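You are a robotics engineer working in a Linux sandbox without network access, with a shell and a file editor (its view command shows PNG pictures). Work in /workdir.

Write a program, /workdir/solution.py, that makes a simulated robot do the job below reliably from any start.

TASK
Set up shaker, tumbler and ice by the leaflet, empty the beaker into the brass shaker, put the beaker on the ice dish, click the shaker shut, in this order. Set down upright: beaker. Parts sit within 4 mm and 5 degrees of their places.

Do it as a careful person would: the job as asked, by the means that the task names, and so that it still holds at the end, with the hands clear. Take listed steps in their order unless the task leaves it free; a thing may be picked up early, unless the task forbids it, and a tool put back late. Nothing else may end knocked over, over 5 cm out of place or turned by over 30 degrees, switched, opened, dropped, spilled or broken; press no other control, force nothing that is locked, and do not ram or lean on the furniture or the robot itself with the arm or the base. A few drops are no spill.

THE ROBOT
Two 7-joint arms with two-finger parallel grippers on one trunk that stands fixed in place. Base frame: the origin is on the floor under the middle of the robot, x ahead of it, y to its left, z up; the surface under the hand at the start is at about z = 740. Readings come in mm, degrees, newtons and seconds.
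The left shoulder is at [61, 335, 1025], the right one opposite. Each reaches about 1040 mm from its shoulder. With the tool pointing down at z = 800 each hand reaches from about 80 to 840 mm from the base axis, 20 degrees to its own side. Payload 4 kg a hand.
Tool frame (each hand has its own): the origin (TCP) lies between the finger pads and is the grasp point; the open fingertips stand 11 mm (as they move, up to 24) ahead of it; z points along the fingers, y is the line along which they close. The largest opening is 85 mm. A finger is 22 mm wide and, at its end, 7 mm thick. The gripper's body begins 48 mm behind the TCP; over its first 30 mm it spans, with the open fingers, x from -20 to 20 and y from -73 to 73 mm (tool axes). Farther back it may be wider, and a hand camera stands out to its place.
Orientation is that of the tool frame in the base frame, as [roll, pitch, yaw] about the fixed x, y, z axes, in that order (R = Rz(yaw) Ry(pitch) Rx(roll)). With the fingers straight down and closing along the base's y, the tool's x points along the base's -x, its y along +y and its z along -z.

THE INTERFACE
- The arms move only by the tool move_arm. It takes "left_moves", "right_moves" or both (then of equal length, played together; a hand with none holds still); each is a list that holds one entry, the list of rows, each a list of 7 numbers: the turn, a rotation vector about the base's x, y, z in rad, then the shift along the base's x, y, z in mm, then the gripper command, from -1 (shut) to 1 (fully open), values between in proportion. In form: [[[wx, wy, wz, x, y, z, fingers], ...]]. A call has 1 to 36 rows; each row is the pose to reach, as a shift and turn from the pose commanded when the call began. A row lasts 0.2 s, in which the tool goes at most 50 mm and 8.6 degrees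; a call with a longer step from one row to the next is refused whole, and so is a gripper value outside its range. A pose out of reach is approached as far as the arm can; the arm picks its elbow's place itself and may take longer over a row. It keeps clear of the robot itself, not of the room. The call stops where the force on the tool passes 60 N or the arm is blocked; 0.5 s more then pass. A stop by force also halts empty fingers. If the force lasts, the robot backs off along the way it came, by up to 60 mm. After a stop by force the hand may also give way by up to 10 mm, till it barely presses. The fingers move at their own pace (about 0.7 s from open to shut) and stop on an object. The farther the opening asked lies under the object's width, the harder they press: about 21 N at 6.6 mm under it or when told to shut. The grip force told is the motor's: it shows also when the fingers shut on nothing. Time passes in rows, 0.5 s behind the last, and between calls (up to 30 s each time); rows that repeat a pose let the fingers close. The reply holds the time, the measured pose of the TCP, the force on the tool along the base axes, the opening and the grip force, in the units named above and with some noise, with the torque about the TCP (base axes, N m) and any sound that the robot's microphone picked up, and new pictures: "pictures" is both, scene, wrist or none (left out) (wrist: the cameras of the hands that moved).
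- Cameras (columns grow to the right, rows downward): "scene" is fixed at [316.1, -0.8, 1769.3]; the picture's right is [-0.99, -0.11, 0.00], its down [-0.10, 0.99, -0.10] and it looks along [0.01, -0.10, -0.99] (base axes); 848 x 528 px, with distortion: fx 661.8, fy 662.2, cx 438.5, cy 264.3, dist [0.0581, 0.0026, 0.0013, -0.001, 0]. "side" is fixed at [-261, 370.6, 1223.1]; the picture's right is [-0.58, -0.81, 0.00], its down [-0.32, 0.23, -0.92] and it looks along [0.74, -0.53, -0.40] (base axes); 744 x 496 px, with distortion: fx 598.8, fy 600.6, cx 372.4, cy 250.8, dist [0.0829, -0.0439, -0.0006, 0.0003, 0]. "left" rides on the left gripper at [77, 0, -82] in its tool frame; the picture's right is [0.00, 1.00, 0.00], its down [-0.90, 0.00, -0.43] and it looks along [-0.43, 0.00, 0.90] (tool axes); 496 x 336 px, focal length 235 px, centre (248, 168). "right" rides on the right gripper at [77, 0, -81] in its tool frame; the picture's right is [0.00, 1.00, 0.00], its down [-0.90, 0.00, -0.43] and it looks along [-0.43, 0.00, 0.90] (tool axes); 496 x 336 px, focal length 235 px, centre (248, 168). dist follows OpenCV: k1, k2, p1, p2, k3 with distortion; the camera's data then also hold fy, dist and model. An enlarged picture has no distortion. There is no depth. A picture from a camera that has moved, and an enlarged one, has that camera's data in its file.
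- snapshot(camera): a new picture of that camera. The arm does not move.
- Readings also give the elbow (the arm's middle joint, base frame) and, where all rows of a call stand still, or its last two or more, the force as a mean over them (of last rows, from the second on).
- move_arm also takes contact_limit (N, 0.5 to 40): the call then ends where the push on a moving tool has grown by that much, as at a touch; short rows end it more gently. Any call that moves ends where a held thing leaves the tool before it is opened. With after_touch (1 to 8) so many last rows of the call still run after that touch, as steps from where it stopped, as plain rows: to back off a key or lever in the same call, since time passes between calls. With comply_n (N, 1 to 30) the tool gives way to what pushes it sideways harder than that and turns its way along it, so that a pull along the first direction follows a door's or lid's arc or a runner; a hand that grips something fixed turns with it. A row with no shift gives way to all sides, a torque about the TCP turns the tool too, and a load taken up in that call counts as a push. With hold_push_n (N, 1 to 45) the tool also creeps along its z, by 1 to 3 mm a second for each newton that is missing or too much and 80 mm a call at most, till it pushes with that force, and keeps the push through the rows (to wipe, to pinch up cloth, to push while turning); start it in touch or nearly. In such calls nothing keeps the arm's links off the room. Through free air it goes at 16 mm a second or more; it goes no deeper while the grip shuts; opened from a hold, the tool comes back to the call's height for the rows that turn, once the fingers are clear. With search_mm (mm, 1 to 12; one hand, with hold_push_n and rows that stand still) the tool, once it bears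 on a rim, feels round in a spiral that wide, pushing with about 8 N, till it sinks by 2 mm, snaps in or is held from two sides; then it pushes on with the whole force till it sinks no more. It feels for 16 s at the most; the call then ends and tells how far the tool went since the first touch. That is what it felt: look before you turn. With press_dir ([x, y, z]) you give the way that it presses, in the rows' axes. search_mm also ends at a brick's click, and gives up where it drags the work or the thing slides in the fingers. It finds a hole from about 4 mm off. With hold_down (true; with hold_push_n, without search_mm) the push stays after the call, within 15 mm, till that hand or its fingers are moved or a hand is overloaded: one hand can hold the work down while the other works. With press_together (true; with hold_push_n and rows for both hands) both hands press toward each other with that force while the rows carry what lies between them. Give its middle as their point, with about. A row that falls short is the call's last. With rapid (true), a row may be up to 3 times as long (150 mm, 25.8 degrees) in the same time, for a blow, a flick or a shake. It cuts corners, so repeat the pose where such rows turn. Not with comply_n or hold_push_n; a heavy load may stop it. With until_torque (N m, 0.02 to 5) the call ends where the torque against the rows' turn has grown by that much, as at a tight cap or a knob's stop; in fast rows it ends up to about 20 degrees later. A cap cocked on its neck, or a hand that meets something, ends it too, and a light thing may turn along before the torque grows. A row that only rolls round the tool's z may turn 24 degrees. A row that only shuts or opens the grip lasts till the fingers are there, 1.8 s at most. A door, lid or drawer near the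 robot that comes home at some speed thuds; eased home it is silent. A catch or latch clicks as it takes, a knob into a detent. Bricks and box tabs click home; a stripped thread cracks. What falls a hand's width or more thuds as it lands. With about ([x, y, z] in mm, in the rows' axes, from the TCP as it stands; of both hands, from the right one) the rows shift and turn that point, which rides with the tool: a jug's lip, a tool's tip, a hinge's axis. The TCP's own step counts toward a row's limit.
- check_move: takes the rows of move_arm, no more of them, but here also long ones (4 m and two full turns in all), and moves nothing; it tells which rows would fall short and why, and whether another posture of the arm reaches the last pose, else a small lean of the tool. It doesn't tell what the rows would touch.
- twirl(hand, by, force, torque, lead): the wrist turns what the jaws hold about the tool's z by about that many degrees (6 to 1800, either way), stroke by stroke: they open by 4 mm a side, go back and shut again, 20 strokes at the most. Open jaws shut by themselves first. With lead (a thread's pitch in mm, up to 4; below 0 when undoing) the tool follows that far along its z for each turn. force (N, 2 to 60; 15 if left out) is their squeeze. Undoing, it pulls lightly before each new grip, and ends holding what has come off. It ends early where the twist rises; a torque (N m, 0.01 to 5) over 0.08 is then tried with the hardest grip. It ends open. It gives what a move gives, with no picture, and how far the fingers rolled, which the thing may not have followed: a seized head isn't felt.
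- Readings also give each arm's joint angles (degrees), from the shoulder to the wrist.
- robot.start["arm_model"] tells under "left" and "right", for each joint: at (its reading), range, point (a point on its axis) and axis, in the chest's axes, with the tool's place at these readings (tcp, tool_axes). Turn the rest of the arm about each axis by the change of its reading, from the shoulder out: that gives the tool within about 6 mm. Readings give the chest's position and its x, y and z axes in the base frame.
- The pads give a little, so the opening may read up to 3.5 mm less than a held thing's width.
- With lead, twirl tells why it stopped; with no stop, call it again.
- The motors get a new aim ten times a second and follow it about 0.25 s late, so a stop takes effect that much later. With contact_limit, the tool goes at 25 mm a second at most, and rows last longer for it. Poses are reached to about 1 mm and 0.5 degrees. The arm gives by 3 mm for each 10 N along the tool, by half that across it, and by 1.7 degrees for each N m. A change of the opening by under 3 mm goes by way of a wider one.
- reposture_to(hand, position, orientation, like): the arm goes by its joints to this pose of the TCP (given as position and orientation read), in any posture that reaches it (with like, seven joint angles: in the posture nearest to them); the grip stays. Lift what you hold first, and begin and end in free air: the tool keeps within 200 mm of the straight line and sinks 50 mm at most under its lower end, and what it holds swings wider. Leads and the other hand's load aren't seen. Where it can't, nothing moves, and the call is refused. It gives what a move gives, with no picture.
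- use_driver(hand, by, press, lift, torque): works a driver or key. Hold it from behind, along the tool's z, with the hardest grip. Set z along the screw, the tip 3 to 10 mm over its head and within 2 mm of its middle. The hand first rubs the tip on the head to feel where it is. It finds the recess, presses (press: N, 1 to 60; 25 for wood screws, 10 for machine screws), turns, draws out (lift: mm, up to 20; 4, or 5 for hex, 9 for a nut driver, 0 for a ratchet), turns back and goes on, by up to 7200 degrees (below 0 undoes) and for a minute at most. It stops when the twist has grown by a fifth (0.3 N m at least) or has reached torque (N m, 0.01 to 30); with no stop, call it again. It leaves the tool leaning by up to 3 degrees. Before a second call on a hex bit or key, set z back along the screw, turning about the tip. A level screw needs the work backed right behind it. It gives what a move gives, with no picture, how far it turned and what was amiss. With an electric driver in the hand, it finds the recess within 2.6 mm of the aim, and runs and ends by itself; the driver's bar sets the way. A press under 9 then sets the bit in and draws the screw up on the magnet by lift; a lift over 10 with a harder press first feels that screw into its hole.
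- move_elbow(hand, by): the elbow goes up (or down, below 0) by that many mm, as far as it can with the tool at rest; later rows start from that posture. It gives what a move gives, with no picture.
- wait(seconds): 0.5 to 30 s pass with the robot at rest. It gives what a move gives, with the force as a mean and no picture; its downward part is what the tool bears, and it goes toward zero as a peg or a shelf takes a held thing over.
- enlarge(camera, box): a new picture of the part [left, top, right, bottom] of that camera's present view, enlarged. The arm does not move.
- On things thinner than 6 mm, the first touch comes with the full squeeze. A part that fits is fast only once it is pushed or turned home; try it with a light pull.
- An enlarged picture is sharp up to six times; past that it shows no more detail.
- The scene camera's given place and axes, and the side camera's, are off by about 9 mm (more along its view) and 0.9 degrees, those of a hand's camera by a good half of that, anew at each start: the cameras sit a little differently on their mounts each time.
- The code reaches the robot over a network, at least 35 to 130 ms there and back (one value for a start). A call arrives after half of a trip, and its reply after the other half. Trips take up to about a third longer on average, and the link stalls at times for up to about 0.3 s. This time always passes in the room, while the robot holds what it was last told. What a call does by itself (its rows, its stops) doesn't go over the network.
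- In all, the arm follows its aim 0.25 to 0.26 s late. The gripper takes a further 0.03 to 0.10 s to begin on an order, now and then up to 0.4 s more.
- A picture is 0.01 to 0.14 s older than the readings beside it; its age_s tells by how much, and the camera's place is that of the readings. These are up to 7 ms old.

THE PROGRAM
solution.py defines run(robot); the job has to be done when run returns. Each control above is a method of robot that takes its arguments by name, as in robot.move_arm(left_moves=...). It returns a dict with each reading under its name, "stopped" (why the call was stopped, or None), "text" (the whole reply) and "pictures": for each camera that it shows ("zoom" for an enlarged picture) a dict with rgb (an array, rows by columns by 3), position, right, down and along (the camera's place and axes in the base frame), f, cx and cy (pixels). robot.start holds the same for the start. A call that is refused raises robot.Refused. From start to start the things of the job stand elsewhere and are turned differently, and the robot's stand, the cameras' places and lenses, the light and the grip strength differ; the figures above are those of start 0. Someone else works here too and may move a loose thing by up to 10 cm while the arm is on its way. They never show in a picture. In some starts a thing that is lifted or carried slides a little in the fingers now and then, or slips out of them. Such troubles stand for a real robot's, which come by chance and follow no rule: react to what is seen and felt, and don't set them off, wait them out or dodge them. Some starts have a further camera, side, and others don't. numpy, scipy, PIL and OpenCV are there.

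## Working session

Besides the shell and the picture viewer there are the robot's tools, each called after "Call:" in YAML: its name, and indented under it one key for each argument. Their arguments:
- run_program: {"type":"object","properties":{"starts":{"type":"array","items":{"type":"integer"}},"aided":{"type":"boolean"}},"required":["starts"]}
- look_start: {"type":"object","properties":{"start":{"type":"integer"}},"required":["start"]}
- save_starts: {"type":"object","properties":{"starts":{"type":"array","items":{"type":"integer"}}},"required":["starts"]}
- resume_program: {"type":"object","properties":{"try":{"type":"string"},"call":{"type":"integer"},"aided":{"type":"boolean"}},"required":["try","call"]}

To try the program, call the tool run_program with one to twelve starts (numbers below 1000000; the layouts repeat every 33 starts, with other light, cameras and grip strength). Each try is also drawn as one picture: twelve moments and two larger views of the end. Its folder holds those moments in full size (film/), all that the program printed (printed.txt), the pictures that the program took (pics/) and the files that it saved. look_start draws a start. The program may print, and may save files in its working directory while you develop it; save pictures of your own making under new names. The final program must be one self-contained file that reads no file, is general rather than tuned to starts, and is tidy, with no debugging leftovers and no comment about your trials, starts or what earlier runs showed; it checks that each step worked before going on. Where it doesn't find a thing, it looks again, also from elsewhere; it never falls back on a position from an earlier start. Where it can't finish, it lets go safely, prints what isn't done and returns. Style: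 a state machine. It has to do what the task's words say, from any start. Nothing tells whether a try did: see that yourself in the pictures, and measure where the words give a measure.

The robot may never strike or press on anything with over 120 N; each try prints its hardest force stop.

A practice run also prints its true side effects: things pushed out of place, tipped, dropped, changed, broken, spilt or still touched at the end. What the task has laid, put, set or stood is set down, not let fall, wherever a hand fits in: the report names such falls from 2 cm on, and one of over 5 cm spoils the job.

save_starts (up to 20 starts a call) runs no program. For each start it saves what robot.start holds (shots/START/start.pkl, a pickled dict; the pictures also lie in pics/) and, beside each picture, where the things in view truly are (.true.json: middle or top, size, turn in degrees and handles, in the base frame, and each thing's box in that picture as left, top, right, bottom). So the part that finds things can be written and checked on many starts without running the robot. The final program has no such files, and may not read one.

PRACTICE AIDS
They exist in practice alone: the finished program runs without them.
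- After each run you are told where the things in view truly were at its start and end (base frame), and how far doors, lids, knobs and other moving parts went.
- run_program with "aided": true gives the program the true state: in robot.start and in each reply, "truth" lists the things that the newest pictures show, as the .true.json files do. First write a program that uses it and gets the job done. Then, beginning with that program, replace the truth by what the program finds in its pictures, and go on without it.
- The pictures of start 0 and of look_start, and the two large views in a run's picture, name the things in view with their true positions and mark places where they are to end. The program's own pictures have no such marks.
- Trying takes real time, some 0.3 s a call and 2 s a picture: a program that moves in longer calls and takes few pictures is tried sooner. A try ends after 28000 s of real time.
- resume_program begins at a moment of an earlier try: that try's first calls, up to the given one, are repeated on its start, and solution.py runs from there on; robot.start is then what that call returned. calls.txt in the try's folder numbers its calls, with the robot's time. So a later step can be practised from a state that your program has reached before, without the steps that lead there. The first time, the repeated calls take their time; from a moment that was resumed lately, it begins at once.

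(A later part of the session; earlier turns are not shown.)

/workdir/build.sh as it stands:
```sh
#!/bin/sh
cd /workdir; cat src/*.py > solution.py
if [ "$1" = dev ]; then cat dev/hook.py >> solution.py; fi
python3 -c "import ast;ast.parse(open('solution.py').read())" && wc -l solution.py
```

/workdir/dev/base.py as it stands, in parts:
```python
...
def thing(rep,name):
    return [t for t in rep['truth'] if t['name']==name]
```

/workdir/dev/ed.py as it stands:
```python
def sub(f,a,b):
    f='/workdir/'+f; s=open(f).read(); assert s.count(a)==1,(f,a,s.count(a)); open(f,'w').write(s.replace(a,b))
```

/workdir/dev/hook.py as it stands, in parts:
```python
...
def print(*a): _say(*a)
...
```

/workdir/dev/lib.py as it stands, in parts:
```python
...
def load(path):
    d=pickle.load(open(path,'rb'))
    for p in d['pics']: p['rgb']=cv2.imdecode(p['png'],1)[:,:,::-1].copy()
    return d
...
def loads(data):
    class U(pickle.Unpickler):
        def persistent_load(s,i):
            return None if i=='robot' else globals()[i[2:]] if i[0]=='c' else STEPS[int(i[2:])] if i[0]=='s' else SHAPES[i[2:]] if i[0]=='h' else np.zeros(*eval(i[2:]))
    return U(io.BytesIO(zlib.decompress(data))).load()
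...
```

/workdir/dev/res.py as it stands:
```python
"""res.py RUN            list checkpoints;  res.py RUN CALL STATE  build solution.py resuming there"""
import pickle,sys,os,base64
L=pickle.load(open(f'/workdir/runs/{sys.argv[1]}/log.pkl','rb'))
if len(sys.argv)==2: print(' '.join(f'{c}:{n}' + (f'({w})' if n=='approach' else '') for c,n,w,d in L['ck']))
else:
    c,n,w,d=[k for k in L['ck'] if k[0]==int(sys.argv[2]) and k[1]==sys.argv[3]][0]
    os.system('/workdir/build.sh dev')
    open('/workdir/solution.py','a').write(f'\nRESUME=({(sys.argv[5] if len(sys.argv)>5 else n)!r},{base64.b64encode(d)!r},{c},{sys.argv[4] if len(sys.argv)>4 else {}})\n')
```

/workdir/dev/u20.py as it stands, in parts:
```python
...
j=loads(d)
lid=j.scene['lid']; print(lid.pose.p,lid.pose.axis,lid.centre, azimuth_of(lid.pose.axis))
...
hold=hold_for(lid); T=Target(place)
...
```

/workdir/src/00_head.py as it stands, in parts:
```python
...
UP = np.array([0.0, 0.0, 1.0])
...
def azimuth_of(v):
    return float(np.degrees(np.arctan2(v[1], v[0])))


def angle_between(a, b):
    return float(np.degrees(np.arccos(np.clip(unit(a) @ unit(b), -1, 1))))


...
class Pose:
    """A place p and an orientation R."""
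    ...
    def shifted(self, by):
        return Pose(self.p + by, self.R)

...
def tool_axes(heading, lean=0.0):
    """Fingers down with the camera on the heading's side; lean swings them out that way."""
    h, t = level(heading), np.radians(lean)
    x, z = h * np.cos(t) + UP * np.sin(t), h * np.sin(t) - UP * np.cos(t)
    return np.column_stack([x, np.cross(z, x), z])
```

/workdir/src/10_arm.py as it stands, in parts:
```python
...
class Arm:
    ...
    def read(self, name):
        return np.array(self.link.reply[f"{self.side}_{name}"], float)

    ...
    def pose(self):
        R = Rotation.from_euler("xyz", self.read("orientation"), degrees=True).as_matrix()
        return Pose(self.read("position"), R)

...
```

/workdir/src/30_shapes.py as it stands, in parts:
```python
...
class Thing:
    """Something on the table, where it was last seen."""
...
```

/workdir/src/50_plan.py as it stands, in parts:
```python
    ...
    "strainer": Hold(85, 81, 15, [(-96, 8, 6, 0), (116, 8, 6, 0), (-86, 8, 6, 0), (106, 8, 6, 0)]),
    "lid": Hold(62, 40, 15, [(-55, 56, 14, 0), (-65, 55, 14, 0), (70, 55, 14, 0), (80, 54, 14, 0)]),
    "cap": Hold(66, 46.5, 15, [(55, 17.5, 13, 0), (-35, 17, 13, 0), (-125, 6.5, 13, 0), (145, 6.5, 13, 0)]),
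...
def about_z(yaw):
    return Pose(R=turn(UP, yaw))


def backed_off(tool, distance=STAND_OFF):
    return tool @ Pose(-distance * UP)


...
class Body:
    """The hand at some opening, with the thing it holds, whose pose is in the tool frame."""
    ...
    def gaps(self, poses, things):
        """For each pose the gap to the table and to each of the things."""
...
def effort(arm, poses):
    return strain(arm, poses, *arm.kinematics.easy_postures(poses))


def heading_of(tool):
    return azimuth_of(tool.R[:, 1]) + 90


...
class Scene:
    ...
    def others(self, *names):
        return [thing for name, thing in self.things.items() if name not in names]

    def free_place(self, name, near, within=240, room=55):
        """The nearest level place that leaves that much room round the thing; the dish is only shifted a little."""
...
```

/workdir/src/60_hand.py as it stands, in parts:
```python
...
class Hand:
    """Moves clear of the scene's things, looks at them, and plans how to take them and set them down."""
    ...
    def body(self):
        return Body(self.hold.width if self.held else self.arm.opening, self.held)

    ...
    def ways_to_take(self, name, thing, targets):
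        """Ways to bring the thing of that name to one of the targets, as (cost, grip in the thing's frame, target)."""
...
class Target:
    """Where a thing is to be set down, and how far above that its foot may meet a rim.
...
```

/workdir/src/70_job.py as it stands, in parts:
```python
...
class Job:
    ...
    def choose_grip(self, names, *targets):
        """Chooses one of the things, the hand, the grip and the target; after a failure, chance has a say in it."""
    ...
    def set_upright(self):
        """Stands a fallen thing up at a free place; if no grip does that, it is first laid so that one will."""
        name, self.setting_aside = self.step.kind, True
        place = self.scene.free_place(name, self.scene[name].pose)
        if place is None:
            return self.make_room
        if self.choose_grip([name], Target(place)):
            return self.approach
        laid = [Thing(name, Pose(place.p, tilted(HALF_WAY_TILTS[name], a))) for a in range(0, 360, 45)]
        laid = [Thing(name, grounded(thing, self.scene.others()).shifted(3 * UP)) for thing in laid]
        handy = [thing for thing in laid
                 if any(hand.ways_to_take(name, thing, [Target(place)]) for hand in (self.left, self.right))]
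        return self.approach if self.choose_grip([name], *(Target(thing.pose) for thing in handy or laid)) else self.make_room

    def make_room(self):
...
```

```bash
cd /workdir && cat >> dev/u20.py <<'E'
hand=j.right
grip=hold.grips[3][0]
for y in hold.yaws:
    p=lid.pose@about_z(y)@grip
    if abs(heading_of(p)-68)<2 and angle_between(p.axis,-UP)<50:
        for q in (p,backed_off(p,28),backed_off(p),p.shifted(70*UP)):
            print(q.p,Body(62).gaps([q],oth)[0],effort(hand.arm,[q]))
E
python3 dev/u20.py | tail -5
```

```text
   set gaps 20.165906613011884 20.165906613011884 [1.42 1.48 1.49]
[ 457.88 -321.82  778.68] [14.51 16.64  4.51 70.   70.   70.   28.34 70.   70.   37.07 70.   70.   70.   70.  ] [0.2]
[ 466.26 -306.11  800.29] [36.12 23.59 26.11 70.   70.   62.47 10.09 70.   70.   21.83 70.   62.49 70.   70.  ] [0.19]
[ 478.83 -282.53  832.7 ] [68.52 51.54 58.52 70.   70.   61.15 -5.59 70.   70.   23.8  70.   60.39 70.   70.  ] [0.19]
[ 457.88 -321.82  848.68] [70.   70.   70.   70.   70.   70.   34.64 70.   70.   59.61 70.   70.   70.   70.  ] [0.18]
```

```bash
cd /workdir && cat > /tmp/e.py <<'E'
exec(open('dev/ed.py').read())
sub('src/50_plan.py','''(70, 55, 14, 0), (80, 54, 14, 0)]),''','''(70, 55, 14, 0), (80, 54, 14, 0),
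                             (102, 54, 12, 0), (-102, 54, 12, 0)]),''')
sub('src/70_job.py','''        place = self.scene.free_place(name, self.scene[name].pose)
        if place is None:
            return self.make_room
        if self.choose_grip([name], Target(place)):''','''        fallen = self.scene[name].pose
        place = self.scene.free_place(name, fallen, room=110) or self.scene.free_place(name, fallen)
        if place is None:
            return self.make_room
        if self.choose_grip([name], Target(place)):''')
sub('src/70_job.py','''        handy = [thing for thing in laid
                 if any(hand.ways_to_take(name, thing, [Target(place)]) for hand in (self.left, self.right))]
        return self.approach if self.choose_grip([name], *(Target(thing.pose) for thing in handy or laid)) else self.make_room
''','''        laid.sort(key=lambda thing: min((way[0] for hand in (self.left, self.right)
                                         for way in hand.ways_to_take(name, thing, [Target(place)])), default=np.inf))
        return self.approach if any(self.choose_grip([name], Target(thing.pose)) for thing in laid) else self.make_room
''')
E
python3 /tmp/e.py && cat > dev/u21.py <<'E'
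exec(open('/workdir/dev/lib.py').read())
import time
for run,call in (('040_start133',425),('040_start133',377)):
    L=pickle.load(open(f'runs/{run}/log.pkl','rb'))
    c,n,w,d=[k for k in L['ck'] if k[0]==call and k[1]=='set_upright'][0]
    j=loads(d); Hand.park=lambda s:None
    t=time.time(); r=j.set_upright(); print(r.__name__,time.time()-t,j.name,j.hand.arm.side,j.grip.p,j.target.pose.p,j.target.pose.tilt,azimuth_of(j.target.pose.axis))
    p=j.scene[j.name].pose@j.grip; print(heading_of(p),angle_between(p.axis,-UP))
    if j.target.pose.tilt>5:
        j.scene.things['lid']=Thing('lid',j.target.pose.shifted(-3*UP))
        t=time.time(); r=j.set_upright(); print('  then',r.__name__,time.time()-t,j.name,j.hand.arm.side,j.grip.p,j.target.pose.p,j.target.pose.tilt)
E
python3 dev/u21.py
```

```text
approach 12.38366436958313 lid right [  3.04 -11.34  51.51] [ 503.74 -338.06  794.24] 117.0 -90.00000000000001
67.62023667697953 17.87363513553175
  then approach 1.270486831665039 lid right [ 0.   13.79 56.43] [ 503.74 -338.06  750.  ] 0.0
approach 11.466373920440674 lid right [  0. -42. -14.] [ 516.74 -360.94  794.24] 117.0 -90.00000000000001
-0.07545104113390266 0.0005309758265980557
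  then approach 1.2650301456451416 lid right [ 0.   13.79 56.43] [ 516.74 -360.94  750.  ] 0.0
```

```bash
cd /workdir && python3 dev/res.py 040_start133 425 choose "{'tries':2}"
```

```text
2363 solution.py
```

Call:
resume_program:
  try: "040_start133"
  call: 425
  aided: true

```text
start 133: the program ran to its end; ended at 807 s after 164 calls; force stops 0; side effects: none; picture: runs/041_start133/film.png
truly, at the start (base frame, mm): brass shaker middle [664.0, 113.0, 799.0], turned -101.0 degrees; low tumbler middle [621.0, -96.0, 786.0], turned -165.0 degrees; big ice cube middle [455.0, 220.0, 772.0], turned -3.0 degrees; big ice cube middle [455.0, 158.0, 772.0], turned 4.0 degrees; big ice cube middle [455.0, 96.0, 772.0], turned -1.0 degrees; beaker middle [599.0, 294.0, 796.0], turned 134.0 degrees; ice dish middle [455.0, 158.0, 754.0], turned -90.0 degrees; strainer insert middle [586.0, -433.0, 759.0], turned 119.0 degrees; domed shaker lid middle [402.0, -278.0, 777.0], turned 138.0 degrees; shaker cap middle [417.0, -406.0, 757.0], turned -117.0 degrees; slate stand middle [518.0, -70.0, 760.0], turned -90.0 degrees; shaker board middle [518.0, -70.0, 745.0], turned -90.0 degrees
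truly, at the end (base frame, mm): brass shaker middle [517.0, -21.0, 817.0], turned -132.0 degrees; low tumbler middle [518.0, -123.0, 794.0], turned 154.0 degrees; big ice cube middle [518.0, -124.0, 784.0], turned -5.0 degrees; beaker middle [454.0, 158.0, 810.0], turned 119.0 degrees; ice dish middle [455.0, 158.0, 754.0], turned -90.0 degrees; strainer insert middle [517.0, -21.0, 882.0], turned 119.0 degrees; domed shaker lid middle [517.0, -21.0, 896.0], turned -178.0 degrees; shaker cap middle [517.0, -21.0, 919.0], turned -92.0 degrees
Trouble: the lid has fallen over
Trouble: the lid has fallen over
The job is done. real 278 mem 189
```

```bash
cd /workdir && grep -v elbow runs/041_start133/log.txt | cut -c1-200 | head -40; python3 dev/res.py 036_start133 268 carry "{'stage':(80,110,-20,40)}" staged
```

```text
Trouble: the lid has fallen over
[582s #425] choose lid right grip [  3.  -11.3  51.5] head 68 lean 18
  #428 hover 0.52 moved [-0.1 -2.2  0. ] err[-1.8 -2.4 -0.9] t119/119
  #430 hover 0.50 moved [-0.4 -2.4  0. ] err[-2.  -2.6 -0.9] t119/119
  #435 held 0.45 w39.9 prior err[-1.3 -1.6  0.3] t119/118 fit err[0.5 4.1 5.6] t120/118
  #438 held 0.43 w39.9 prior err[ 1.6 -4.   5.5] t117/115 fit err[ 0.2 -3.4  4. ] t116/115
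  #441 down [-0.3  1.2  3.6] head 270 miss 0 [-0.9 -0.3 -1.1]
   reposture right
[638s #463] stock leaflet 0.52 [ 781. -154.  806.] t0 | cap 0.63 [ 356. -436.  752.] t0 | lid 0.61 [ 501. -362.  781.] t119
Trouble: the lid has fallen over
[638s #463] choose lid right grip [ 0.  13.8 56.4] head -88 lean 39
  #466 hover 0.60 moved [0.1 2.1 0. ] err[-1.1  0.6  0.1] t119/119
  #468 hover 0.60 moved [0.3 0.9 0. ] err[-0.9 -0.6  0.1] t119/119
  #473 held 0.44 w40.0 prior err[ 0.7 -1.1  1.1] t119/118 fit err[-0.3 -1.1  1.1] t118/118
  #491 held 0.45 w40.0 prior err[ 0.5 -1.3  0.3] t0/1 fit err[-1.  -0.3  0.4] t1/1
  #494 down [ 0.6 -0.3  1. ] head 77 miss 0 [0.5 0.3 0.5]
   reposture right
[724s #537] stock leaflet 0.52 [ 781. -154.  806.] t0 | cap 0.63 [ 356. -436.  752.] t0 | lid 0.68 [ 499. -331.  779.] t0
[724s #537] choose lid right grip [ 0.  0. 62.] head 30 lean 0
  #540 hover 0.59 moved [ 0.1 -0.5  0. ] err[-1.4 -1.2  0. ] t0/0
  #545 held 0.70 w39.8 prior err[-1.1 -1.1  0.5] t0/0 fit err[-0.5 -1.   2.3] t1/0
  #548 held 0.64 w39.8 prior err[-0.8 -0.2  1.9] t0/1 fit err[-0.6 -0.2  1.8] t0/1
     base shaker 0.61 [1.  0.3 0. ] err[-0.5 -0.3 -0.5] t0/0
  #552 down [ 0.2 -0.7  3.9] head 30 miss 0 [-1.3  2.1  0.3]
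   #553 stopped in row 15 (right hand): TOUCH's line, as far along as  ['heard: snap'] [515.4 -23.  931.1] [-1.3  0.4  1.4] 39.8
[764s #562]  check 0.57 off [-0. -0.  0.] err[-1.5 -1.3 -0.2] t0/0 free 0.59 err[-1.5 -1.4  0.7] t0/0
Done: the lid clicked on
[764s #562] choose cap right grip [ 0.  0. 32.] head 29 lean 0
  #565 hover 0.73 moved [-0.   0.2  0. ] err[-0.6 -0.7  0.4] t0/0
  #570 held 0.75 w46.4 prior err[-1.  -0.9  0.8] t0/0 fit err[-1.3 -1.2  0.5] t0/0
  #573 held 0.71 w46.4 prior err[-1.3 -1.  -0. ] t0/0 fit err[-1.1 -1.2 -0.1] t0/0
     base lid 0.59 [-0.2 -0.4  0. ] err[-1.7 -1.7 -0.2] t0/0
  #577 down [-1.3  0.8  2.1] head 30 miss 0 [ 0.9 -0.2  0.2]
   #578 stopped in row 14 (right hand): TOUCH's line, as far along as  ['heard: snap'] [516.5 -21.3 940.6] [-0.1  0.  -1.1] 46.0
[802s #587]  check 0.69 off [0.1 0.7 0. ] err[-0.6 -1.  -0.3] t0/0 free 0.68 err[-0.6 -0.9 -0.2] t1/0
Done: the cap clicked on
The job is done.
2363 solution.py
```

Call:
resume_program:
  try: "036_start133"
  call: 268
  aided: true

```text
start 133: the program ran to its end; ended at 516 s after 104 calls; force stops 0; side effects: none; picture: runs/042_start133/film.png
truly, at the start (base frame, mm): brass shaker middle [664.0, 113.0, 799.0], turned -101.0 degrees; low tumbler middle [621.0, -96.0, 786.0], turned -165.0 degrees; big ice cube middle [455.0, 220.0, 772.0], turned -3.0 degrees; big ice cube middle [455.0, 158.0, 772.0], turned 4.0 degrees; big ice cube middle [455.0, 96.0, 772.0], turned -1.0 degrees; beaker middle [599.0, 294.0, 796.0], turned 134.0 degrees; ice dish middle [455.0, 158.0, 754.0], turned -90.0 degrees; strainer insert middle [586.0, -433.0, 759.0], turned 119.0 degrees; domed shaker lid middle [402.0, -278.0, 777.0], turned 138.0 degrees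; shaker cap middle [417.0, -406.0, 757.0], turned -117.0 degrees; slate stand middle [518.0, -70.0, 760.0], turned -90.0 degrees; shaker board middle [518.0, -70.0, 745.0], turned -90.0 degrees
truly, at the end (base frame, mm): brass shaker middle [517.0, -22.0, 817.0], turned -132.0 degrees; low tumbler middle [518.0, -123.0, 794.0], turned 154.0 degrees; big ice cube middle [515.0, -23.0, 817.0], turned 1.0 degrees; big ice cube middle [518.0, -124.0, 784.0], turned -5.0 degrees; big ice cube middle [517.0, -21.0, 780.0], turned 0.0 degrees; beaker middle [454.0, 157.0, 810.0], turned 119.0 degrees; ice dish middle [455.0, 158.0, 754.0], turned -90.0 degrees; strainer insert middle [517.0, -21.0, 882.0], turned -19.0 degrees; domed shaker lid middle [517.0, -22.0, 896.0], turned 139.0 degrees; shaker cap middle [517.0, -22.0, 919.0], turned -118.0 degrees
Trouble: staged drop
The job is done. real 184 mem 184
```

```bash
cd /workdir && grep -v elbow runs/042_start133/log.txt | cut -c1-200 | head -14; python3 dev/res.py 036_start133 268 carry "{'stage':(105,150,-20,40)}" staged
```

```text
stage cost 1.3576240872721803
staged [('strainer insert', [543.0, -442.0, 753.0], 0)]
Trouble: staged drop
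[394s #295] stock leaflet 0.52 [ 781. -154.  806.] t0 | lid 0.57 [ 401. -279.  778.] t11 | cap 0.68 [ 415. -406.  758.] t15 | strainer 0.76 [ 541. -443.  754.] t0
[394s #295] choose strainer right grip [ 0.  0. 35.] head 0 lean 0
   reposture right
  #300 hover 0.75 moved [-0.6 -0.   0. ] err[-2.1 -0.6  0.5] t0/0
  #305 held 0.69 w15.7 prior err[-2.1 -0.2 -0.6] t0/0 fit err[-2.1 -0.9  0.1] t0/0
  #308 held 0.70 w15.7 prior err[-1.5 -0.8  0. ] t0/0 fit err[-1.5 -0.6  0.2] t0/0
     base shaker 0.52 [-1.4  1.   0. ] err[-1.6  0.2 -0.5] t0/0
  #312 down [0.2 0.4 0.7] head 0 miss 0 [ 0.  -0.5 -0.6]
[438s #320]  check 0.76 off [ 0.6 -0.1 -0. ] err[-1.  -0.9 -0.2] t0/0 free 0.76 err[-0.9 -0.9 -0.4] t0/0
Done: the strainer in the shaker
[438s #320] choose lid right grip [ 0.  0. 62.] head 29 lean 11
2363 solution.py
```

Call:
resume_program:
  try: "036_start133"
  call: 268
  aided: true

```text
start 133: the program ran to its end; ended at 431 s after 56 calls; force stops 0; side effects: none; picture: runs/043_start133/film.png
truly, at the start (base frame, mm): brass shaker middle [664.0, 113.0, 799.0], turned -101.0 degrees; low tumbler middle [621.0, -96.0, 786.0], turned -165.0 degrees; big ice cube middle [455.0, 220.0, 772.0], turned -3.0 degrees; big ice cube middle [455.0, 158.0, 772.0], turned 4.0 degrees; big ice cube middle [455.0, 96.0, 772.0], turned -1.0 degrees; beaker middle [599.0, 294.0, 796.0], turned 134.0 degrees; ice dish middle [455.0, 158.0, 754.0], turned -90.0 degrees; strainer insert middle [586.0, -433.0, 759.0], turned 119.0 degrees; domed shaker lid middle [402.0, -278.0, 777.0], turned 138.0 degrees; shaker cap middle [417.0, -406.0, 757.0], turned -117.0 degrees; slate stand middle [518.0, -70.0, 760.0], turned -90.0 degrees; shaker board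 middle [518.0, -70.0, 745.0], turned -90.0 degrees
truly, at the end (base frame, mm): brass shaker middle [517.0, -22.0, 817.0], turned -133.0 degrees; low tumbler middle [518.0, -123.0, 794.0], turned 154.0 degrees; big ice cube middle [518.0, -124.0, 784.0], turned -5.0 degrees; beaker middle [454.0, 157.0, 810.0], turned 119.0 degrees; ice dish middle [455.0, 158.0, 754.0], turned -90.0 degrees; strainer insert middle [774.0, -469.0, 753.0], turned 5.0 degrees; domed shaker lid middle [402.0, -278.0, 777.0], turned 138.0 degrees; shaker cap middle [417.0, -406.0, 757.0], turned -117.0 degrees; slate stand middle [518.0, -70.0, 760.0], turned -90.0 degrees; leaflet middle [837.0, -156.0, 873.0], turned -93.0 degrees; shaker board middle [518.0, -70.0, 745.0], turned -90.0 degrees
Trouble: staged drop
Trouble: the arm cannot rise
Trouble: the arm cannot rise
Trouble: the arm cannot rise
Trouble: the arm cannot rise
Not found: strainer
Not done: the strainer in the shaker; the lid clicked on; the cap clic real 56 mem 95
```

```bash
cd /workdir && cat runs/043_start133/log.txt | cut -c1-260 | head -60; cat > dev/u22.py <<'E'
import pickle,sys,numpy as np
np.set_printoptions(precision=0,suppress=True,linewidth=200)
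L=pickle.load(open(f'/workdir/runs/{sys.argv[1]}/log.pkl','rb')); s=sys.argv[4] if len(sys.argv)>4 else 'right'
for i,(n,k,r) in enumerate(L['log']):
    if int(sys.argv[2])<=i+1<=int(sys.argv[3]) and isinstance(r,dict) and s+'_position' in r and n!='enlarge':
        m=k.get(s+'_moves'); print(i+1,n,len(m[0]) if m else '',np.array(r[s+'_position']),np.array(r[s+'_orientation']),np.array(r[s+'_joint angles']),np.array(r[s+'_elbow']),(r.get('stopped') or '')[:60])
E
python3 dev/u22.py 043_start133 268 330
```

```text
stage cost inf
   #274 elbow [152.5, -585.5, 1344.2] [221.9, -419.8, 1401.9] 
   #277 elbow [378.7, -595.7, 1100.9] [377.6, -596.0, 1100.6] 
   #279 elbow [360.5, -622.0, 1041.4] [361.7, -623.7, 1043.5] 
   #281 elbow [361.1, -625.0, 1015.7] [361.4, -624.2, 1018.4] 
   #283 elbow [349.7, -631.6, 1003.3] [358.6, -627.6, 1006.9] 
   #285 elbow [358.6, -627.6, 1006.9] [358.6, -627.6, 1006.9] 
   #286  ['heard: thud'] [ 564.  -392.6  900.6] [ 0.  -0.8  0.4] 85.4
staged [('strainer insert', [774.0, -469.0, 753.0], 0)]
Trouble: staged drop
   #290 elbow [347.9, -633.9, 992.7] [347.9, -633.9, 992.7] 
   #292 elbow [342.0, -640.6, 980.7] [342.0, -640.6, 980.7] 
   #294 elbow [333.4, -643.9, 966.9] [333.4, -643.9, 966.9] 
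   #296 elbow [321.8, -652.1, 953.6] [321.8, -652.1, 953.6] 
   #298 elbow [310.3, -658.2, 941.3] [310.2, -658.3, 939.9] 
   #300 elbow [295.6, -662.8, 924.7] [297.2, -664.9, 923.1] 
   #302 elbow [189.1, -704.3, 883.4] [193.7, -703.9, 888.8] 
Trouble: the arm cannot rise
Trouble: the arm cannot rise
Trouble: the arm cannot rise
Trouble: the arm cannot rise
Not found: strainer
   reposture right
   #319 stopped (right hand): the arm was blocked (forearm on something outside); the commanded po [] [ 557.3 -379.   958.4] [ 0.8  0.3 -0.2] 85.2
   reposture right
   #320 stopped (right hand): the arm was blocked (upper arm on something outside); the commanded  [] [ 556.3 -376.8  948.9] [ 0.4 -0.5  0.1] 85.2
   reposture right
   #321 stopped (right hand): the arm was blocked (upper arm on something outside); the commanded  [] [ 557.2 -379.4  945.4] [-0.2 -1.   0.6] 85.2
   #323 stopped in row 1 (right hand): the arm was blocked (upper arm on something outside); the c [] [ 556.8 -379.5  951.9] [0.5 0.8 0.1] 85.2
   #324 stopped in row 1 (right hand): the arm was blocked (upper arm on something outside); the c [] [ 556.3 -380.4  957.6] [ 0.1  0.1 -0.7] 85.2
Not done: the strainer in the shaker; the lid clicked on; the cap clicked on
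270 move_arm 3 [ 584. -435.  873.] [-178.   -4.   34.] [-37.  46. -41.  84.  28.  59.  25.] [ 296. -516. 1321.] 
271 move_arm 3 [ 582. -431.  919.] [-179.  -18.   29.] [-49.  39. -49.  93.  22.  47.  26.] [ 224. -535. 1355.] 
272 move_arm 2 [ 579. -424.  919.] [-179.  -32.   24.] [-62.  39. -57. 108.  24.  25.  24.] [ 177. -565. 1356.] 
273 move_arm 2 [ 576. -417.  919.] [-179.  -47.   20.] [-68.  41. -57. 122.  25.  -1.  24.] [ 152. -586. 1344.] 
274 move_elbow  [ 576. -417.  919.] [-179.  -47.   19.] [-28.  26.   1. 123.  83. -35. -44.] [ 222. -420. 1402.] 
275 move_arm 4 [ 569. -406.  919.] [180. -76.  10.] [-32.  49.  -1. 144.  40. -86.   9.] [ 328. -506. 1299.] 
276 move_arm 3 [ 566. -395.  920.] [   1.  -82. -179.] [ -39.   80.  -19.  141.   45. -117.   42.] [ 379. -596. 1101.] 
277 move_elbow  [ 566. -394.  919.] [   2.  -82. -179.] [ -39.   80.  -19.  141.   45. -117.   43.] [ 378. -596. 1101.] 
278 move_arm 1 [ 563. -392.  919.] [  1. -77. 180.] [ -43.   88.  -26.  138.   52. -117.   53.] [ 360. -622. 1041.] 
279 move_elbow  [ 563. -392.  919.] [  1. -77. 180.] [ -43.   88.  -26.  138.   51. -117.   53.] [ 362. -624. 1044.] 
280 move_arm 1 [ 564. -391.  910.] [  1. -74. 179.] [ -44.   92.  -27.  135.   55. -117.   56.] [ 361. -625. 1016.] 
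281 move_elbow  [ 564. -391.  910.] [  0. -75. 179.] [ -44.   92.  -27.  136.   55. -117.   56.] [ 361. -624. 1018.] 
282 move_arm 1 [ 564. -393.  900.] [  1. -75. 179.] [ -45.   94.  -27.  134.   56. -116.   57.] [ 350. -632. 1003.] 
283 move_elbow  [ 564. -393.  901.] [  0. -75. 179.] [ -44.   93.  -26.  134.   56. -117.   56.] [ 359. -628. 1007.] 
284 move_arm 1 [ 564. -393.  900.] [  0. -75. 179.] [ -44.   93.  -26.  134.   56. -117.   56.] [ 359. -628. 1007.] 
285 move_elbow  [ 564. -393.  900.] [  0. -75. 179.] [ -44.   93.  -26.  134.   56. -117.   56.] [ 359. -628. 1007.] 
286 move_arm 1 [ 564. -393.  901.] [  0. -75. 179.] [ -44.   93.  -26.  134.   56. -117.   56.] [ 359. -628. 1007.] 
287 move_arm 1 [ 564. -393.  901.] [  0. -75. 179.] [ -44.   93.  -26.  134.   56. -117.   56.] [ 359. -628. 1007.] 
289 move_arm 1 [ 553. -393.  897.] [  0. -75. 179.] [ -45.   95.  -26.  135.   58. -117.   58.] [ 348. -634.  993.] 
290 move_elbow  [ 553. -393.  897.] [  0. -75. 179.] [ -45.   95.  -26.  135.   58. -117.   58.] [ 348. -634.  993.] 
291 move_arm 1 [ 541. -394.  894.] [  0. -75. 180.] [ -47.   96.  -25.  136.   61. -118.   60.] [ 342. -641.  981.] 
292 move_elbow  [ 542. -394.  894.] [  0. -75. 179.] [ -47.   96.  -25.  136.   61. -118.   60.] [ 342. -641.  981.] 
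293 move_arm 1 [ 529. -394.  890.] [  0. -75. 179.] [ -48.   98.  -24.  137.   65. -118.   63.] [ 333. -644.  967.] 
294 move_elbow  [ 530. -394.  890.] [  0. -75. 179.] [ -48.   98.  -24.  137.   65. -118.   63.] [ 333. -644.  967.] 
295 move_arm 1 [ 517. -394.  888.] [  0. -75. 180.] [ -50.  100.  -22.  138.   68. -118.   66.] [ 322. -652.  954.] 
296 move_elbow  [ 517. -394.  888.] [  0. -75. 179.] [ -50.  100.  -22.  138.   68. -118.   66.] [ 322. -652.  954.] 
297 move_arm 1 [ 507. -393.  885.] [  0. -75. 179.] [ -52.  102.  -22.  139.   71. -117.   68.] [ 310. -658.  941.] 
298 move_elbow  [ 507. -393.  885.] [  0. -75. 179.] [ -52.  102.  -22.  139.   71. -117.   68.] [ 310. -658.  940.] 
299 move_arm 1 [ 496. -394.  883.] [  0. -75. 180.] [ -54.  104.  -21.  140.   74. -116.   71.] [ 296. -663.  925.] 
300 move_elbow  [ 495. -393.  883.] [  0. -75. 179.] [ -54.  104.  -21.  140.   74. -116.   71.] [ 297. -665.  923.] 
301 move_arm 1 [ 497. -394.  924.] [  0. -75. 179.] [-70. 110. -38. 145.  70. -92.  82.] [ 189. -704.  883.] 
302 move_elbow  [ 497. -394.  924.] [  0. -75. 179.] [-69. 110. -37. 145.  70. -92.  82.] [ 194. -704.  889.] 
303 move_arm 1 [ 497. -393.  925.] [  0. -75. 179.] [-76. 116. -43. 145.  68. -81.  86.] [ 147. -702.  847.] 
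304 move_arm 1 [ 497. -393.  928.] [  0. -75. 179.] [-87. 126. -51. 145.  62. -65.  96.] [  72. -671.  778.] 
305 move_arm 1 [ 498. -394.  932.] [  1. -74. 179.] [-87. 126. -51. 145.  62. -65.  95.] [  73. -672.  782.] 
306 move_arm 1 [ 498. -395.  936.] [  -0.  -74. -180.] [-88. 126. -52. 145.  62. -63.  95.] [  66. -673.  782.] 
307 move_arm 1 [ 498. -397.  940.] [  1. -73. 180.] [-88. 126. -53. 145.  62. -62.  94.] [  66. -673.  783.] 
308 move_arm 1 [ 497. -398.  943.] [  -0.  -72. -179.] [-89. 126. -53. 145.  62. -60.  94.] [  59. -672.  780.] 
309 move_arm 1 [ 496. -399.  948.] [   0.  -72. -179.] [-89. 126. -54. 145.  62. -60.  94.] [  59. -672.  782.] 
310 move_arm 1 [ 497. -400.  950.] [   0.  -72. -179.] [-89. 126. -54. 145.  62. -60.  94.] [  57. -677.  781.] 
311 move_arm 1 [ 497. -401.  954.] [   1.  -71. -179.] [-90. 126. -55. 145.  62. -58.  93.] [  50. -673.  782.] 
312 move_arm 1 [ 497. -402.  955.] [   1.  -71. -179.] [-90. 126. -56. 145.  62. -58.  93.] [  52. -675.  784.] 
313 move_arm 1 [ 495. -404.  966.] [   0.  -70. -178.] [-91. 126. -57. 145.  60. -55.  93.] [  46. -671.  784.] 
314 move_arm 1 [ 496. -405.  966.] [   0.  -70. -178.] [-91. 126. -58. 145.  60. -55.  93.] [  46. -671.  784.] 
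315 move_arm 1 [ 494. -407.  975.] [  -0.  -69. -177.] [-92. 126. -59. 145.  60. -52.  92.] [  39. -674.  783.] 
316 move_arm 1 [ 494. -408.  987.] [   0.  -67. -177.] [-92. 126. -61. 145.  60. -51.  91.] [  39. -674.  783.] 
317 move_arm 1 [ 494. -409.  987.] [   0.  -67. -177.] [-93. 126. -61. 145.  60. -50.  90.] [  35. -674.  784.] 
318 move_arm 1 [ 494. -410.  997.] [  -1.  -67. -175.] [-93. 126. -64. 145.  58. -48.  91.] [  35. -672.  782.] 
319 reposture_to  [ 557. -379.  958.] [   0.  -78. -159.] [-87. 110. -70. 134.  51. -31.  70.] [  72. -727.  886.] stopped (right hand): the arm was blocked (forearm on someth
320 reposture_to  [ 556. -377.  949.] [ -17.  -85. -136.] [-88. 100. -70. 131.  53. -24.  56.] [  66. -745.  957.] stopped (right hand): the arm was blocked (upper arm on some
321 reposture_to  [ 557. -379.  945.] [ -41.  -84. -113.] [-88. 100. -70. 132.  52. -24.  55.] [  66. -745.  957.] stopped (right hand): the arm was blocked (upper arm on some
323 move_arm 1 [ 557. -380.  952.] [ -46.  -82. -107.] [-88. 100. -70. 132.  51. -25.  54.] [  68. -743.  960.] stopped in row 1 (right hand): the arm was blocked (upper ar
324 move_arm 1 [ 556. -380.  958.] [ -50.  -81. -104.] [-88. 100. -71. 132.  50. -26.  53.] [  65. -745.  956.] stopped in row 1 (right hand): the arm was blocked (upper ar
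```

View /workdir/runs/043_start133/film.png

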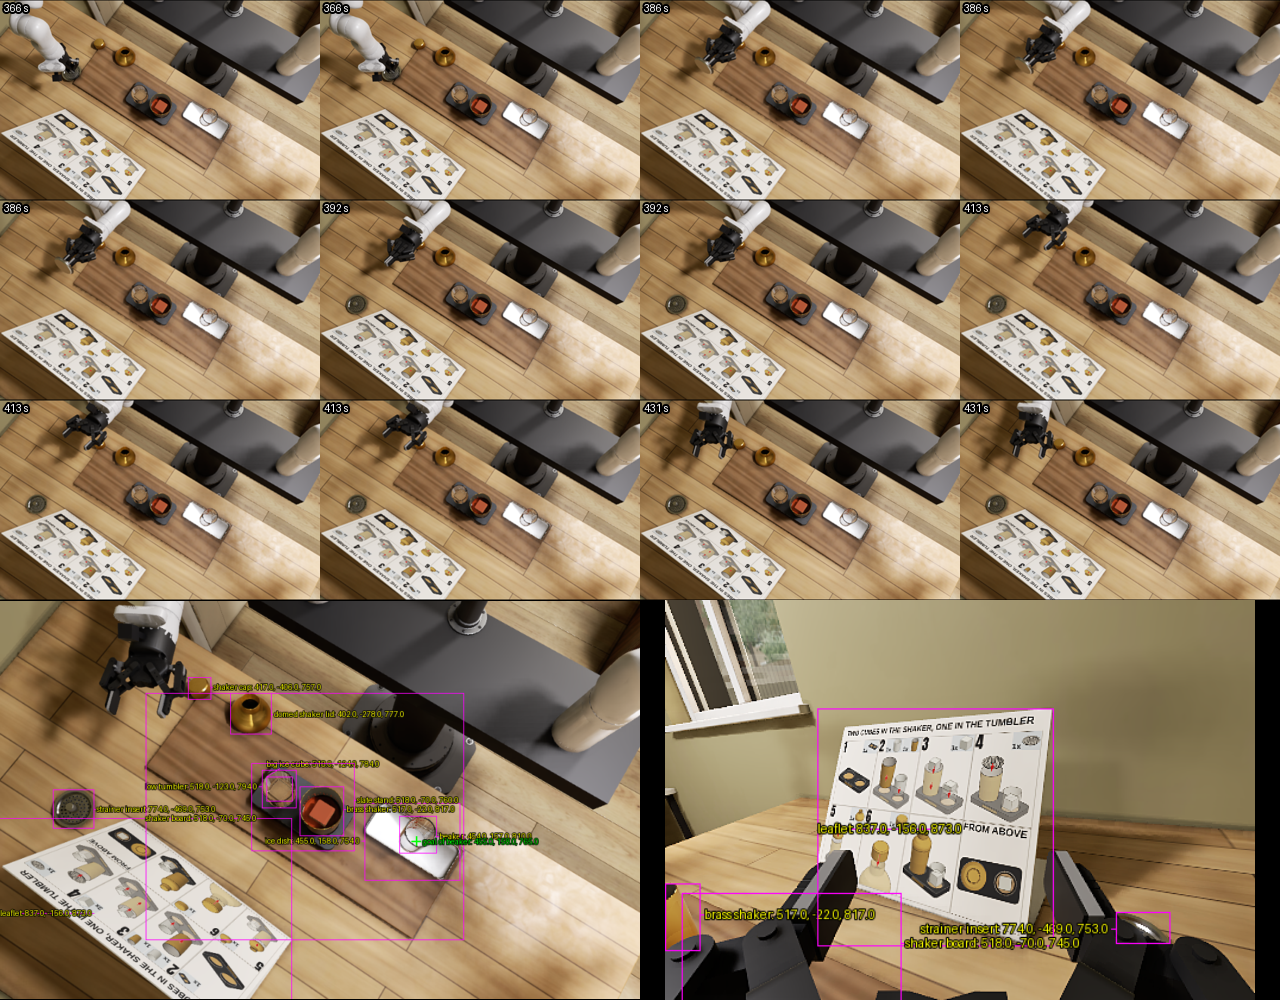

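```bash
cd /workdir && python3 dev/res.py 036_start133 | cut -c1-400; python3 dev/res.py 036_start133 129 carry "{'stage':(80,75,-10,-130)}" staged; cat > dev/u23.py <<'E'
exec(open('/workdir/dev/lib.py').read())
L=pickle.load(open('runs/036_start133/log.pkl','rb'))
c,n,w,d=[k for k in L['ck'] if k[0]==129 and k[1]=='carry'][0]
j=loads(d); h=j.hand; print(j.name,h.arm.side,j.origin.p,h.held.pose.p,h.held.pose.tilt)
for st in ((80,75,-10,-130),(75,75,-30,-160),(70,80,-30,-160),(70,80,-60,-160)):
    lean,height,dx,dy=st
    P=[Pose(j.origin.p+[dx,dy,height],tool_axes(a,lean)) for a in range(0,360,15)]
    c=effort(h.arm,P)+np.where(h.body.gaps(P,j.scene.others()).min(1)>23,0,np.inf); print(st,c.min(),15*c.argmin())
E
python3 dev/u23.py
```

```text
91:choose 91:approach(shaker) 98:grasp 102:carry 107:let_down 110:release 112:check 120:choose 122:approach(tumbler) 125:grasp 129:carry 134:let_down 137:release 139:check 145:choose 145:approach(cube 1) 148:grasp 152:carry 157:let_down 161:release 163:check 167:choose 169:approach(cube 2) 172:grasp 176:carry 181:let_down 185:release 187:check 191:choose 191:approach(cube 3) 194:grasp 198:carry 20
2363 solution.py
tumbler right [619.74 -96.03 750.11] [ 4.22  0.   46.72] 179.99201402287636
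(80, 75, -10, -130) 1.5749428832077488 105
(75, 75, -30, -160) 1.3580022325726775 105
(70, 80, -30, -160) 1.287921618988889 105
(70, 80, -60, -160) 1.2915052911860447 105
```

```bash
cd /workdir && python3 dev/res.py 036_start133 129 carry "{'stage':(75,75,-30,-160)}" staged
```

```text
2363 solution.py
```

Call:
resume_program:
  try: "036_start133"
  call: 129
  aided: true

```text
start 133: the program ran to its end; ended at 635 s after 459 calls; force stops 0; side effects: none; picture: runs/044_start133/film.png
truly, at the start (base frame, mm): brass shaker middle [664.0, 113.0, 799.0], turned -101.0 degrees; low tumbler middle [621.0, -96.0, 786.0], turned -165.0 degrees; big ice cube middle [455.0, 220.0, 772.0], turned -3.0 degrees; big ice cube middle [455.0, 158.0, 772.0], turned 4.0 degrees; big ice cube middle [455.0, 96.0, 772.0], turned -1.0 degrees; beaker middle [599.0, 294.0, 796.0], turned 134.0 degrees; ice dish middle [455.0, 158.0, 754.0], turned -90.0 degrees; strainer insert middle [586.0, -433.0, 759.0], turned 119.0 degrees; domed shaker lid middle [402.0, -278.0, 777.0], turned 138.0 degrees; shaker cap middle [417.0, -406.0, 757.0], turned -117.0 degrees; slate stand middle [518.0, -70.0, 760.0], turned -90.0 degrees; shaker board middle [518.0, -70.0, 745.0], turned -90.0 degrees
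truly, at the end (base frame, mm): brass shaker middle [517.0, -22.0, 817.0], turned -133.0 degrees; low tumbler middle [594.0, -281.0, 781.0], turned 12.0 degrees; big ice cube middle [455.0, 220.0, 772.0], turned -3.0 degrees; big ice cube middle [455.0, 158.0, 772.0], turned 4.0 degrees; big ice cube middle [455.0, 96.0, 772.0], turned -1.0 degrees; beaker middle [599.0, 294.0, 796.0], turned 134.0 degrees; ice dish middle [455.0, 158.0, 754.0], turned -90.0 degrees; strainer insert middle [586.0, -433.0, 759.0], turned 119.0 degrees; domed shaker lid middle [402.0, -278.0, 777.0], turned 138.0 degrees; shaker cap middle [417.0, -406.0, 757.0], turned -117.0 degrees
ble: the tumbler is not where it was
Trouble: the tumbler has fallen over
Trouble: the tumbler is not where it was
Trouble: the tumbler has fallen over
Trouble: the tumbler is not where it was
Trouble: the tumbler has fallen over
Not done: the tumbler in the small well; the first cube in the shaker; real 544 mem 403
```

```bash
cd /workdir && cat runs/044_start133/log.txt | grep -v "elbow\|repost" | sed 's/leaflet[^|]*| //; s/dish .*| tumbler/.. tumbler/' | cut -c1-260 | head -60; sed -n 205,321p src/40_find.py
```

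```text
stage cost 1.3580022325726775
staged [('low tumbler', [592.0, -272.0, 783.0], 84)]
Trouble: staged drop
[190s #162] stock dish 0.58 [454. 157. 755.] t0 | beaker 0.70 [598. 292. 796.] t0 | lid 0.57 [ 401. -279.  778.] t11 | strainer 0.50 [ 584. -434.  763.] t4 | cap 0.68 [ 415. -406.  758.] t15 | cube 1 0.56 [455.  95. 773.] t0 | cube 2 0.55 [455. 218. 772.] t0 |
[222s #212] stock dish 0.58 [454. 157. 755.] t0 | beaker 0.70 [598. 292. 796.] t0 | lid 0.57 [ 401. -279.  778.] t11 | strainer 0.50 [ 584. -434.  763.] t4 | cap 0.68 [ 415. -406.  758.] t15 | cube 1 0.56 [455.  95. 773.] t0 | cube 2 0.55 [455. 218. 772.] t0 |
[264s #250] stock .. tumbler 0.35 [ 524. -491.  767.] t85
Trouble: the tumbler has fallen over
[264s #250] choose tumbler right grip [ 4.9 -0.  45.4] head 180 lean 30
  #253 hover 0.13 moved [ 0.2  1.7 -0. ] err[ -69.3 -208.   -14.4] t85/88
Trouble: the tumbler is not where it was
[309s #274] stock dish 0.58 [454. 157. 755.] t0 | beaker 0.70 [598. 292. 796.] t0 | lid 0.57 [ 401. -279.  778.] t11 | strainer 0.50 [ 584. -434.  763.] t4 | cap 0.68 [ 415. -406.  758.] t15 | cube 1 0.56 [455.  95. 773.] t0 | cube 2 0.55 [455. 218. 772.] t0 |
[340s #324] stock dish 0.58 [454. 157. 755.] t0 | beaker 0.70 [598. 292. 796.] t0 | lid 0.57 [ 401. -279.  778.] t11 | strainer 0.50 [ 584. -434.  763.] t4 | cap 0.68 [ 415. -406.  758.] t15 | cube 1 0.56 [455.  95. 773.] t0 | cube 2 0.55 [455. 218. 772.] t0 |
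[383s #362] stock .. tumbler 0.31 [ 525. -492.  766.] t84
Trouble: the tumbler has fallen over
[383s #362] choose tumbler right grip [ 4.9 -0.  45.4] head 179 lean 29
  #365 hover 0.12 moved [0.7 3.  0. ] err[ -68.6 -207.6  -15. ] t84/88
Trouble: the tumbler is not where it was
[428s #386] stock dish 0.58 [454. 157. 755.] t0 | beaker 0.70 [598. 292. 796.] t0 | lid 0.57 [ 401. -279.  778.] t11 | strainer 0.50 [ 584. -434.  763.] t4 | cap 0.68 [ 415. -406.  758.] t15 | cube 1 0.56 [455.  95. 773.] t0 | cube 2 0.55 [455. 218. 772.] t0 |
[459s #436] stock dish 0.58 [454. 157. 755.] t0 | beaker 0.70 [598. 292. 796.] t0 | lid 0.57 [ 401. -279.  778.] t11 | strainer 0.50 [ 584. -434.  763.] t4 | cap 0.68 [ 415. -406.  758.] t15 | cube 1 0.56 [455.  95. 773.] t0 | cube 2 0.55 [455. 218. 772.] t0 |
[498s #474] stock .. tumbler 0.31 [ 524. -491.  767.] t84
Trouble: the tumbler has fallen over
[498s #474] choose tumbler right grip [ 4.9 -0.  45.4] head 180 lean 29
  #477 hover 0.13 moved [ 0.2  1.7 -0. ] err[ -69.4 -208.1  -14.3] t84/88
Trouble: the tumbler is not where it was
[542s #498] stock dish 0.58 [454. 157. 755.] t0 | beaker 0.70 [598. 292. 796.] t0 | lid 0.57 [ 401. -279.  778.] t11 | strainer 0.50 [ 584. -434.  763.] t4 | cap 0.68 [ 415. -406.  758.] t15 | cube 1 0.56 [455.  95. 773.] t0 | cube 2 0.55 [455. 218. 772.] t0 |
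[572s #548] stock dish 0.58 [454. 157. 755.] t0 | beaker 0.70 [598. 292. 796.] t0 | lid 0.57 [ 401. -279.  778.] t11 | strainer 0.50 [ 584. -434.  763.] t4 | cap 0.68 [ 415. -406.  758.] t15 | cube 1 0.56 [455.  95. 773.] t0 | cube 2 0.55 [455. 218. 772.] t0 |
[611s #586] stock .. tumbler 0.34 [ 524. -494.  767.] t85
Trouble: the tumbler has fallen over
Not done: the tumbler in the small well; the first cube in the shaker; the second cube in the shaker; the third cube in the tumbler; the ice dish lying level; the beaker emptied into the shaker and stood on the dish; the strainer in the shaker; the lid clicked

def opaque(things):
    return [thing for thing in things if not thing.shape.clear and thing.kind not in GROUND]


def fit_resting(kind, guess, views, reach, others):
    """Fits a thing that rests on something; where it stands about level, it is taken to stand level."""
    shape, hiding = SHAPES[kind], opaque(others)
    freedom = {"leaflet": LEVEL, "dish": [20, 20, 6, 5, 5, 10], "cube": [10, 10, 3, 12, 12, 15]}.get(kind)
    pose, score = fit_pose(shape, guess, views, reach, hiding, freedom)
    if reach > 10:
        pose, score = fit_pose(shape, pose, views, 6, hiding, freedom)
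    thing = Thing(kind, pose, score)
    if kind != "leaflet":
        if not 6 < pose.tilt < 174:
            flat = pose.turned(swing(pose.axis, np.sign(pose.axis[2]) * UP), thing.centre)
            flat = flat.at_height(ground(flat.p, others)[0] + shape.height * (pose.tilt > 90))
            flat, flat_score = fit_pose(shape, flat, views, 3, hiding, LEVEL)
            if flat_score > (0.7 if stays_level(shape, flat, others, 3) else 1.0) * score:
                thing = Thing(kind, flat, max(score, flat_score))
        thing.score *= np.interp(thing.pose.gap(grounded(thing, others))[0], [7, 14], [1, 0.3])
    thing.score *= looks_right(thing, views) * (right_way_up(thing, views) if kind == "cap" else 1)
    return thing


class Search:
    """Looks for things in some views of one part of the table."""

    TILTS = {"shaker": (11,), "tumbler": (9, 16), "beaker": (), "strainer": (7, 13), "lid": (9,), "cap": (16,)}
    FALLEN_TILTS = {"tumbler": (87,), "strainer": (151,), "lid": (118, 180), "cap": (90, 180)}

    def __init__(self, views, middle, half):
        self.views, self.low, self.high = views, middle[:2] - half, middle[:2] + half
        self.spaces = {}

    def space(self, fine):
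        if fine not in self.spaces:
            bottom, top, step, contrast = (33, 57, 1.4, 0.02) if fine else (8, 132, 2.4, 0.05)
            self.spaces = {fine: Space(self.views, [*self.low, TABLE + bottom], [*self.high, TABLE + top], step, contrast)}
        return self.spaces[fine]

    def pale(self, z, pattern, size, yaws, count):
        grid = Grid(self.low, self.high, 4.0)
        field = blended(self.views, grid, TABLE + z, paleness)
        return [pose for _, pose in match_pattern(field, grid, TABLE + z, pattern, size, yaws, count)]

    def guesses(self, kind, others):
        """Rough poses, each with how far it may be off."""
        shape = SHAPES[kind]
        if kind == "dish":
            found = self.pale(14, dish_pattern, 125, np.arange(0, 180, 6), 60)
            found = [pose for pose in found if not clashes(Thing(kind, pose), others)]
            return [(pose.at_height(TABLE + z), 7) for pose in found[:6] for z in (0, 10)]
        if kind == "leaflet":
            return [(pose, 16) for pose in self.pale(0, leaflet_pattern, 255, np.arange(-36, 37, 3), 4)]
        if kind == "cube":
            top = joined([stroke(*np.array([[17.7, -14, 36.2], [17.7, 14, 36.2]]) @ turn(UP, a), 3.5) for a in range(0, 360, 90)])
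            poses = [Pose(UP * (TABLE + z), turn(UP, yaw)) for z in (0, 10, 14, 18) for yaw in np.arange(0, 90, 7.5)]
            return [(grounded(Thing(kind, pose), others), 4) for pose in self.space(True).match(poses, 10, top)]
        poses = [Pose(UP * TABLE), Pose(UP * (TABLE + 10))]
        poses += [Pose(UP * (TABLE + 6), tilted(tilt, a)) for tilt in self.TILTS[kind] for a in range(0, 360, 45)]
        rings = joined([circle(*ring, 28) for ring in shape.rings + ([(44, 8)] if kind == "lid" else [])])
        found = [(pose, 5) for pose in self.space(False).match(poses, 6, rings)]
        return found + ([(pose, 14) for pose in self.fallen_shakers()] if kind == "shaker" else [])

    def fallen_shakers(self):
        shape, found = SHAPES["shaker"], []
        inside = [(0, y, z) for y in (-28, -14, 14, 28) for z in range(8, 118, 17)]
        outside = [(0, y, z) for y in (-52, 52) for z in range(8, 118, 17)]
        outside += [(0, y, z) for y in (-25, 0, 25) for z in (-30, -16, 140)]
        for tilt, height in ((87, 37), (55, 59)):
            turns = [tilted(tilt, a) for a in range(0, 360, 12)]
            poses = [Pose(UP * (TABLE + height) - R @ shape.middle, R) for R in turns]
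            for pose in self.space(False).match(poses, 2, inside=inside, outside=outside):
                found += [pose, pose.turned(turn(UP, 180), pose(shape.middle))]
        return found

    def fallen(self, kind, tilt, others):
        """Rough poses of a thing that has come to rest at that tilt, by the rings at its two ends."""
        shape, grid, z = SHAPES[kind], Grid(self.low, self.high, 3.5), TABLE + 30
        wide, places = Grid(self.low - 60, self.high + 60, 1.6), grid.points(0).reshape(-1, 3)
        places[:, 2] = ground(places, others) - TABLE
        points, tangents = joined([circle(*ring, 16) for ring in (shape.rings[0], shape.under[0])])
        turns = [tilted(tilt, a) for a in range(0, 360, 12 if tilt < 180 else 360)]
        poses = [grounded(Thing(kind, Pose(-R @ shape.middle, R)), []) for R in turns]
        scores, count = np.zeros((len(poses), len(places))), np.full(len(places), 0.6)
        for view in self.views:
            maps, eye = np.array(edge_maps(*view.plan(wide, z), 0.05)), view.camera.p
            shown = view.shows(view.project(places + z * UP)[0])
            count += shown
            for score, pose in zip(scores, poses):
                rays, along = places[shown, None] + pose(points) - eye, tangents @ pose.R.T
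                slants = rays[..., :2] / rays[..., 2:]
                cells = np.round((eye[:2] + (z - eye[2]) * slants - wide.low) / wide.step).astype(int)
                x, y = np.moveaxis(np.clip(cells, 0, np.array(wide.size) - 1), -1, 0)
                score[shown] += maps[edge_channels(along[:, :2] - along[:, 2:] * slants), y, x].sum(1)
        tops = peaks((scores.max(0) / count).reshape(grid.size[::-1]), 6, 2)
        cells = [row * grid.size[0] + column for _, row, column in tops]
        return [poses[scores[:, cell].argmax()].shifted(places[cell]) for cell in cells]

    def find(self, kind, others, hints=()):
        """The things of this kind that may be there, the likeliest first.

        Hints are poses worth a try for a thing that was lost; such a thing may also have fallen over.
        """
        guesses = self.guesses(kind, others) + [(grounded(Thing(kind, pose), others), 11) for pose in hints]
        for tilt in self.FALLEN_TILTS.get(kind, ()) if hints else ():
            guesses += [(pose, 7) for pose in self.fallen(kind, tilt, others)]
        guesses = [guess for guess in guesses if not clashes(Thing(kind, guess[0]), others)]
        fitted = [fit_resting(kind, guess, self.views, reach, others) for guess, reach in guesses]
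        found = []
        for thing in sorted(fitted, key=lambda thing: -thing.score):
            if not clashes(thing, others + found):
                found.append(thing)
        return found
```

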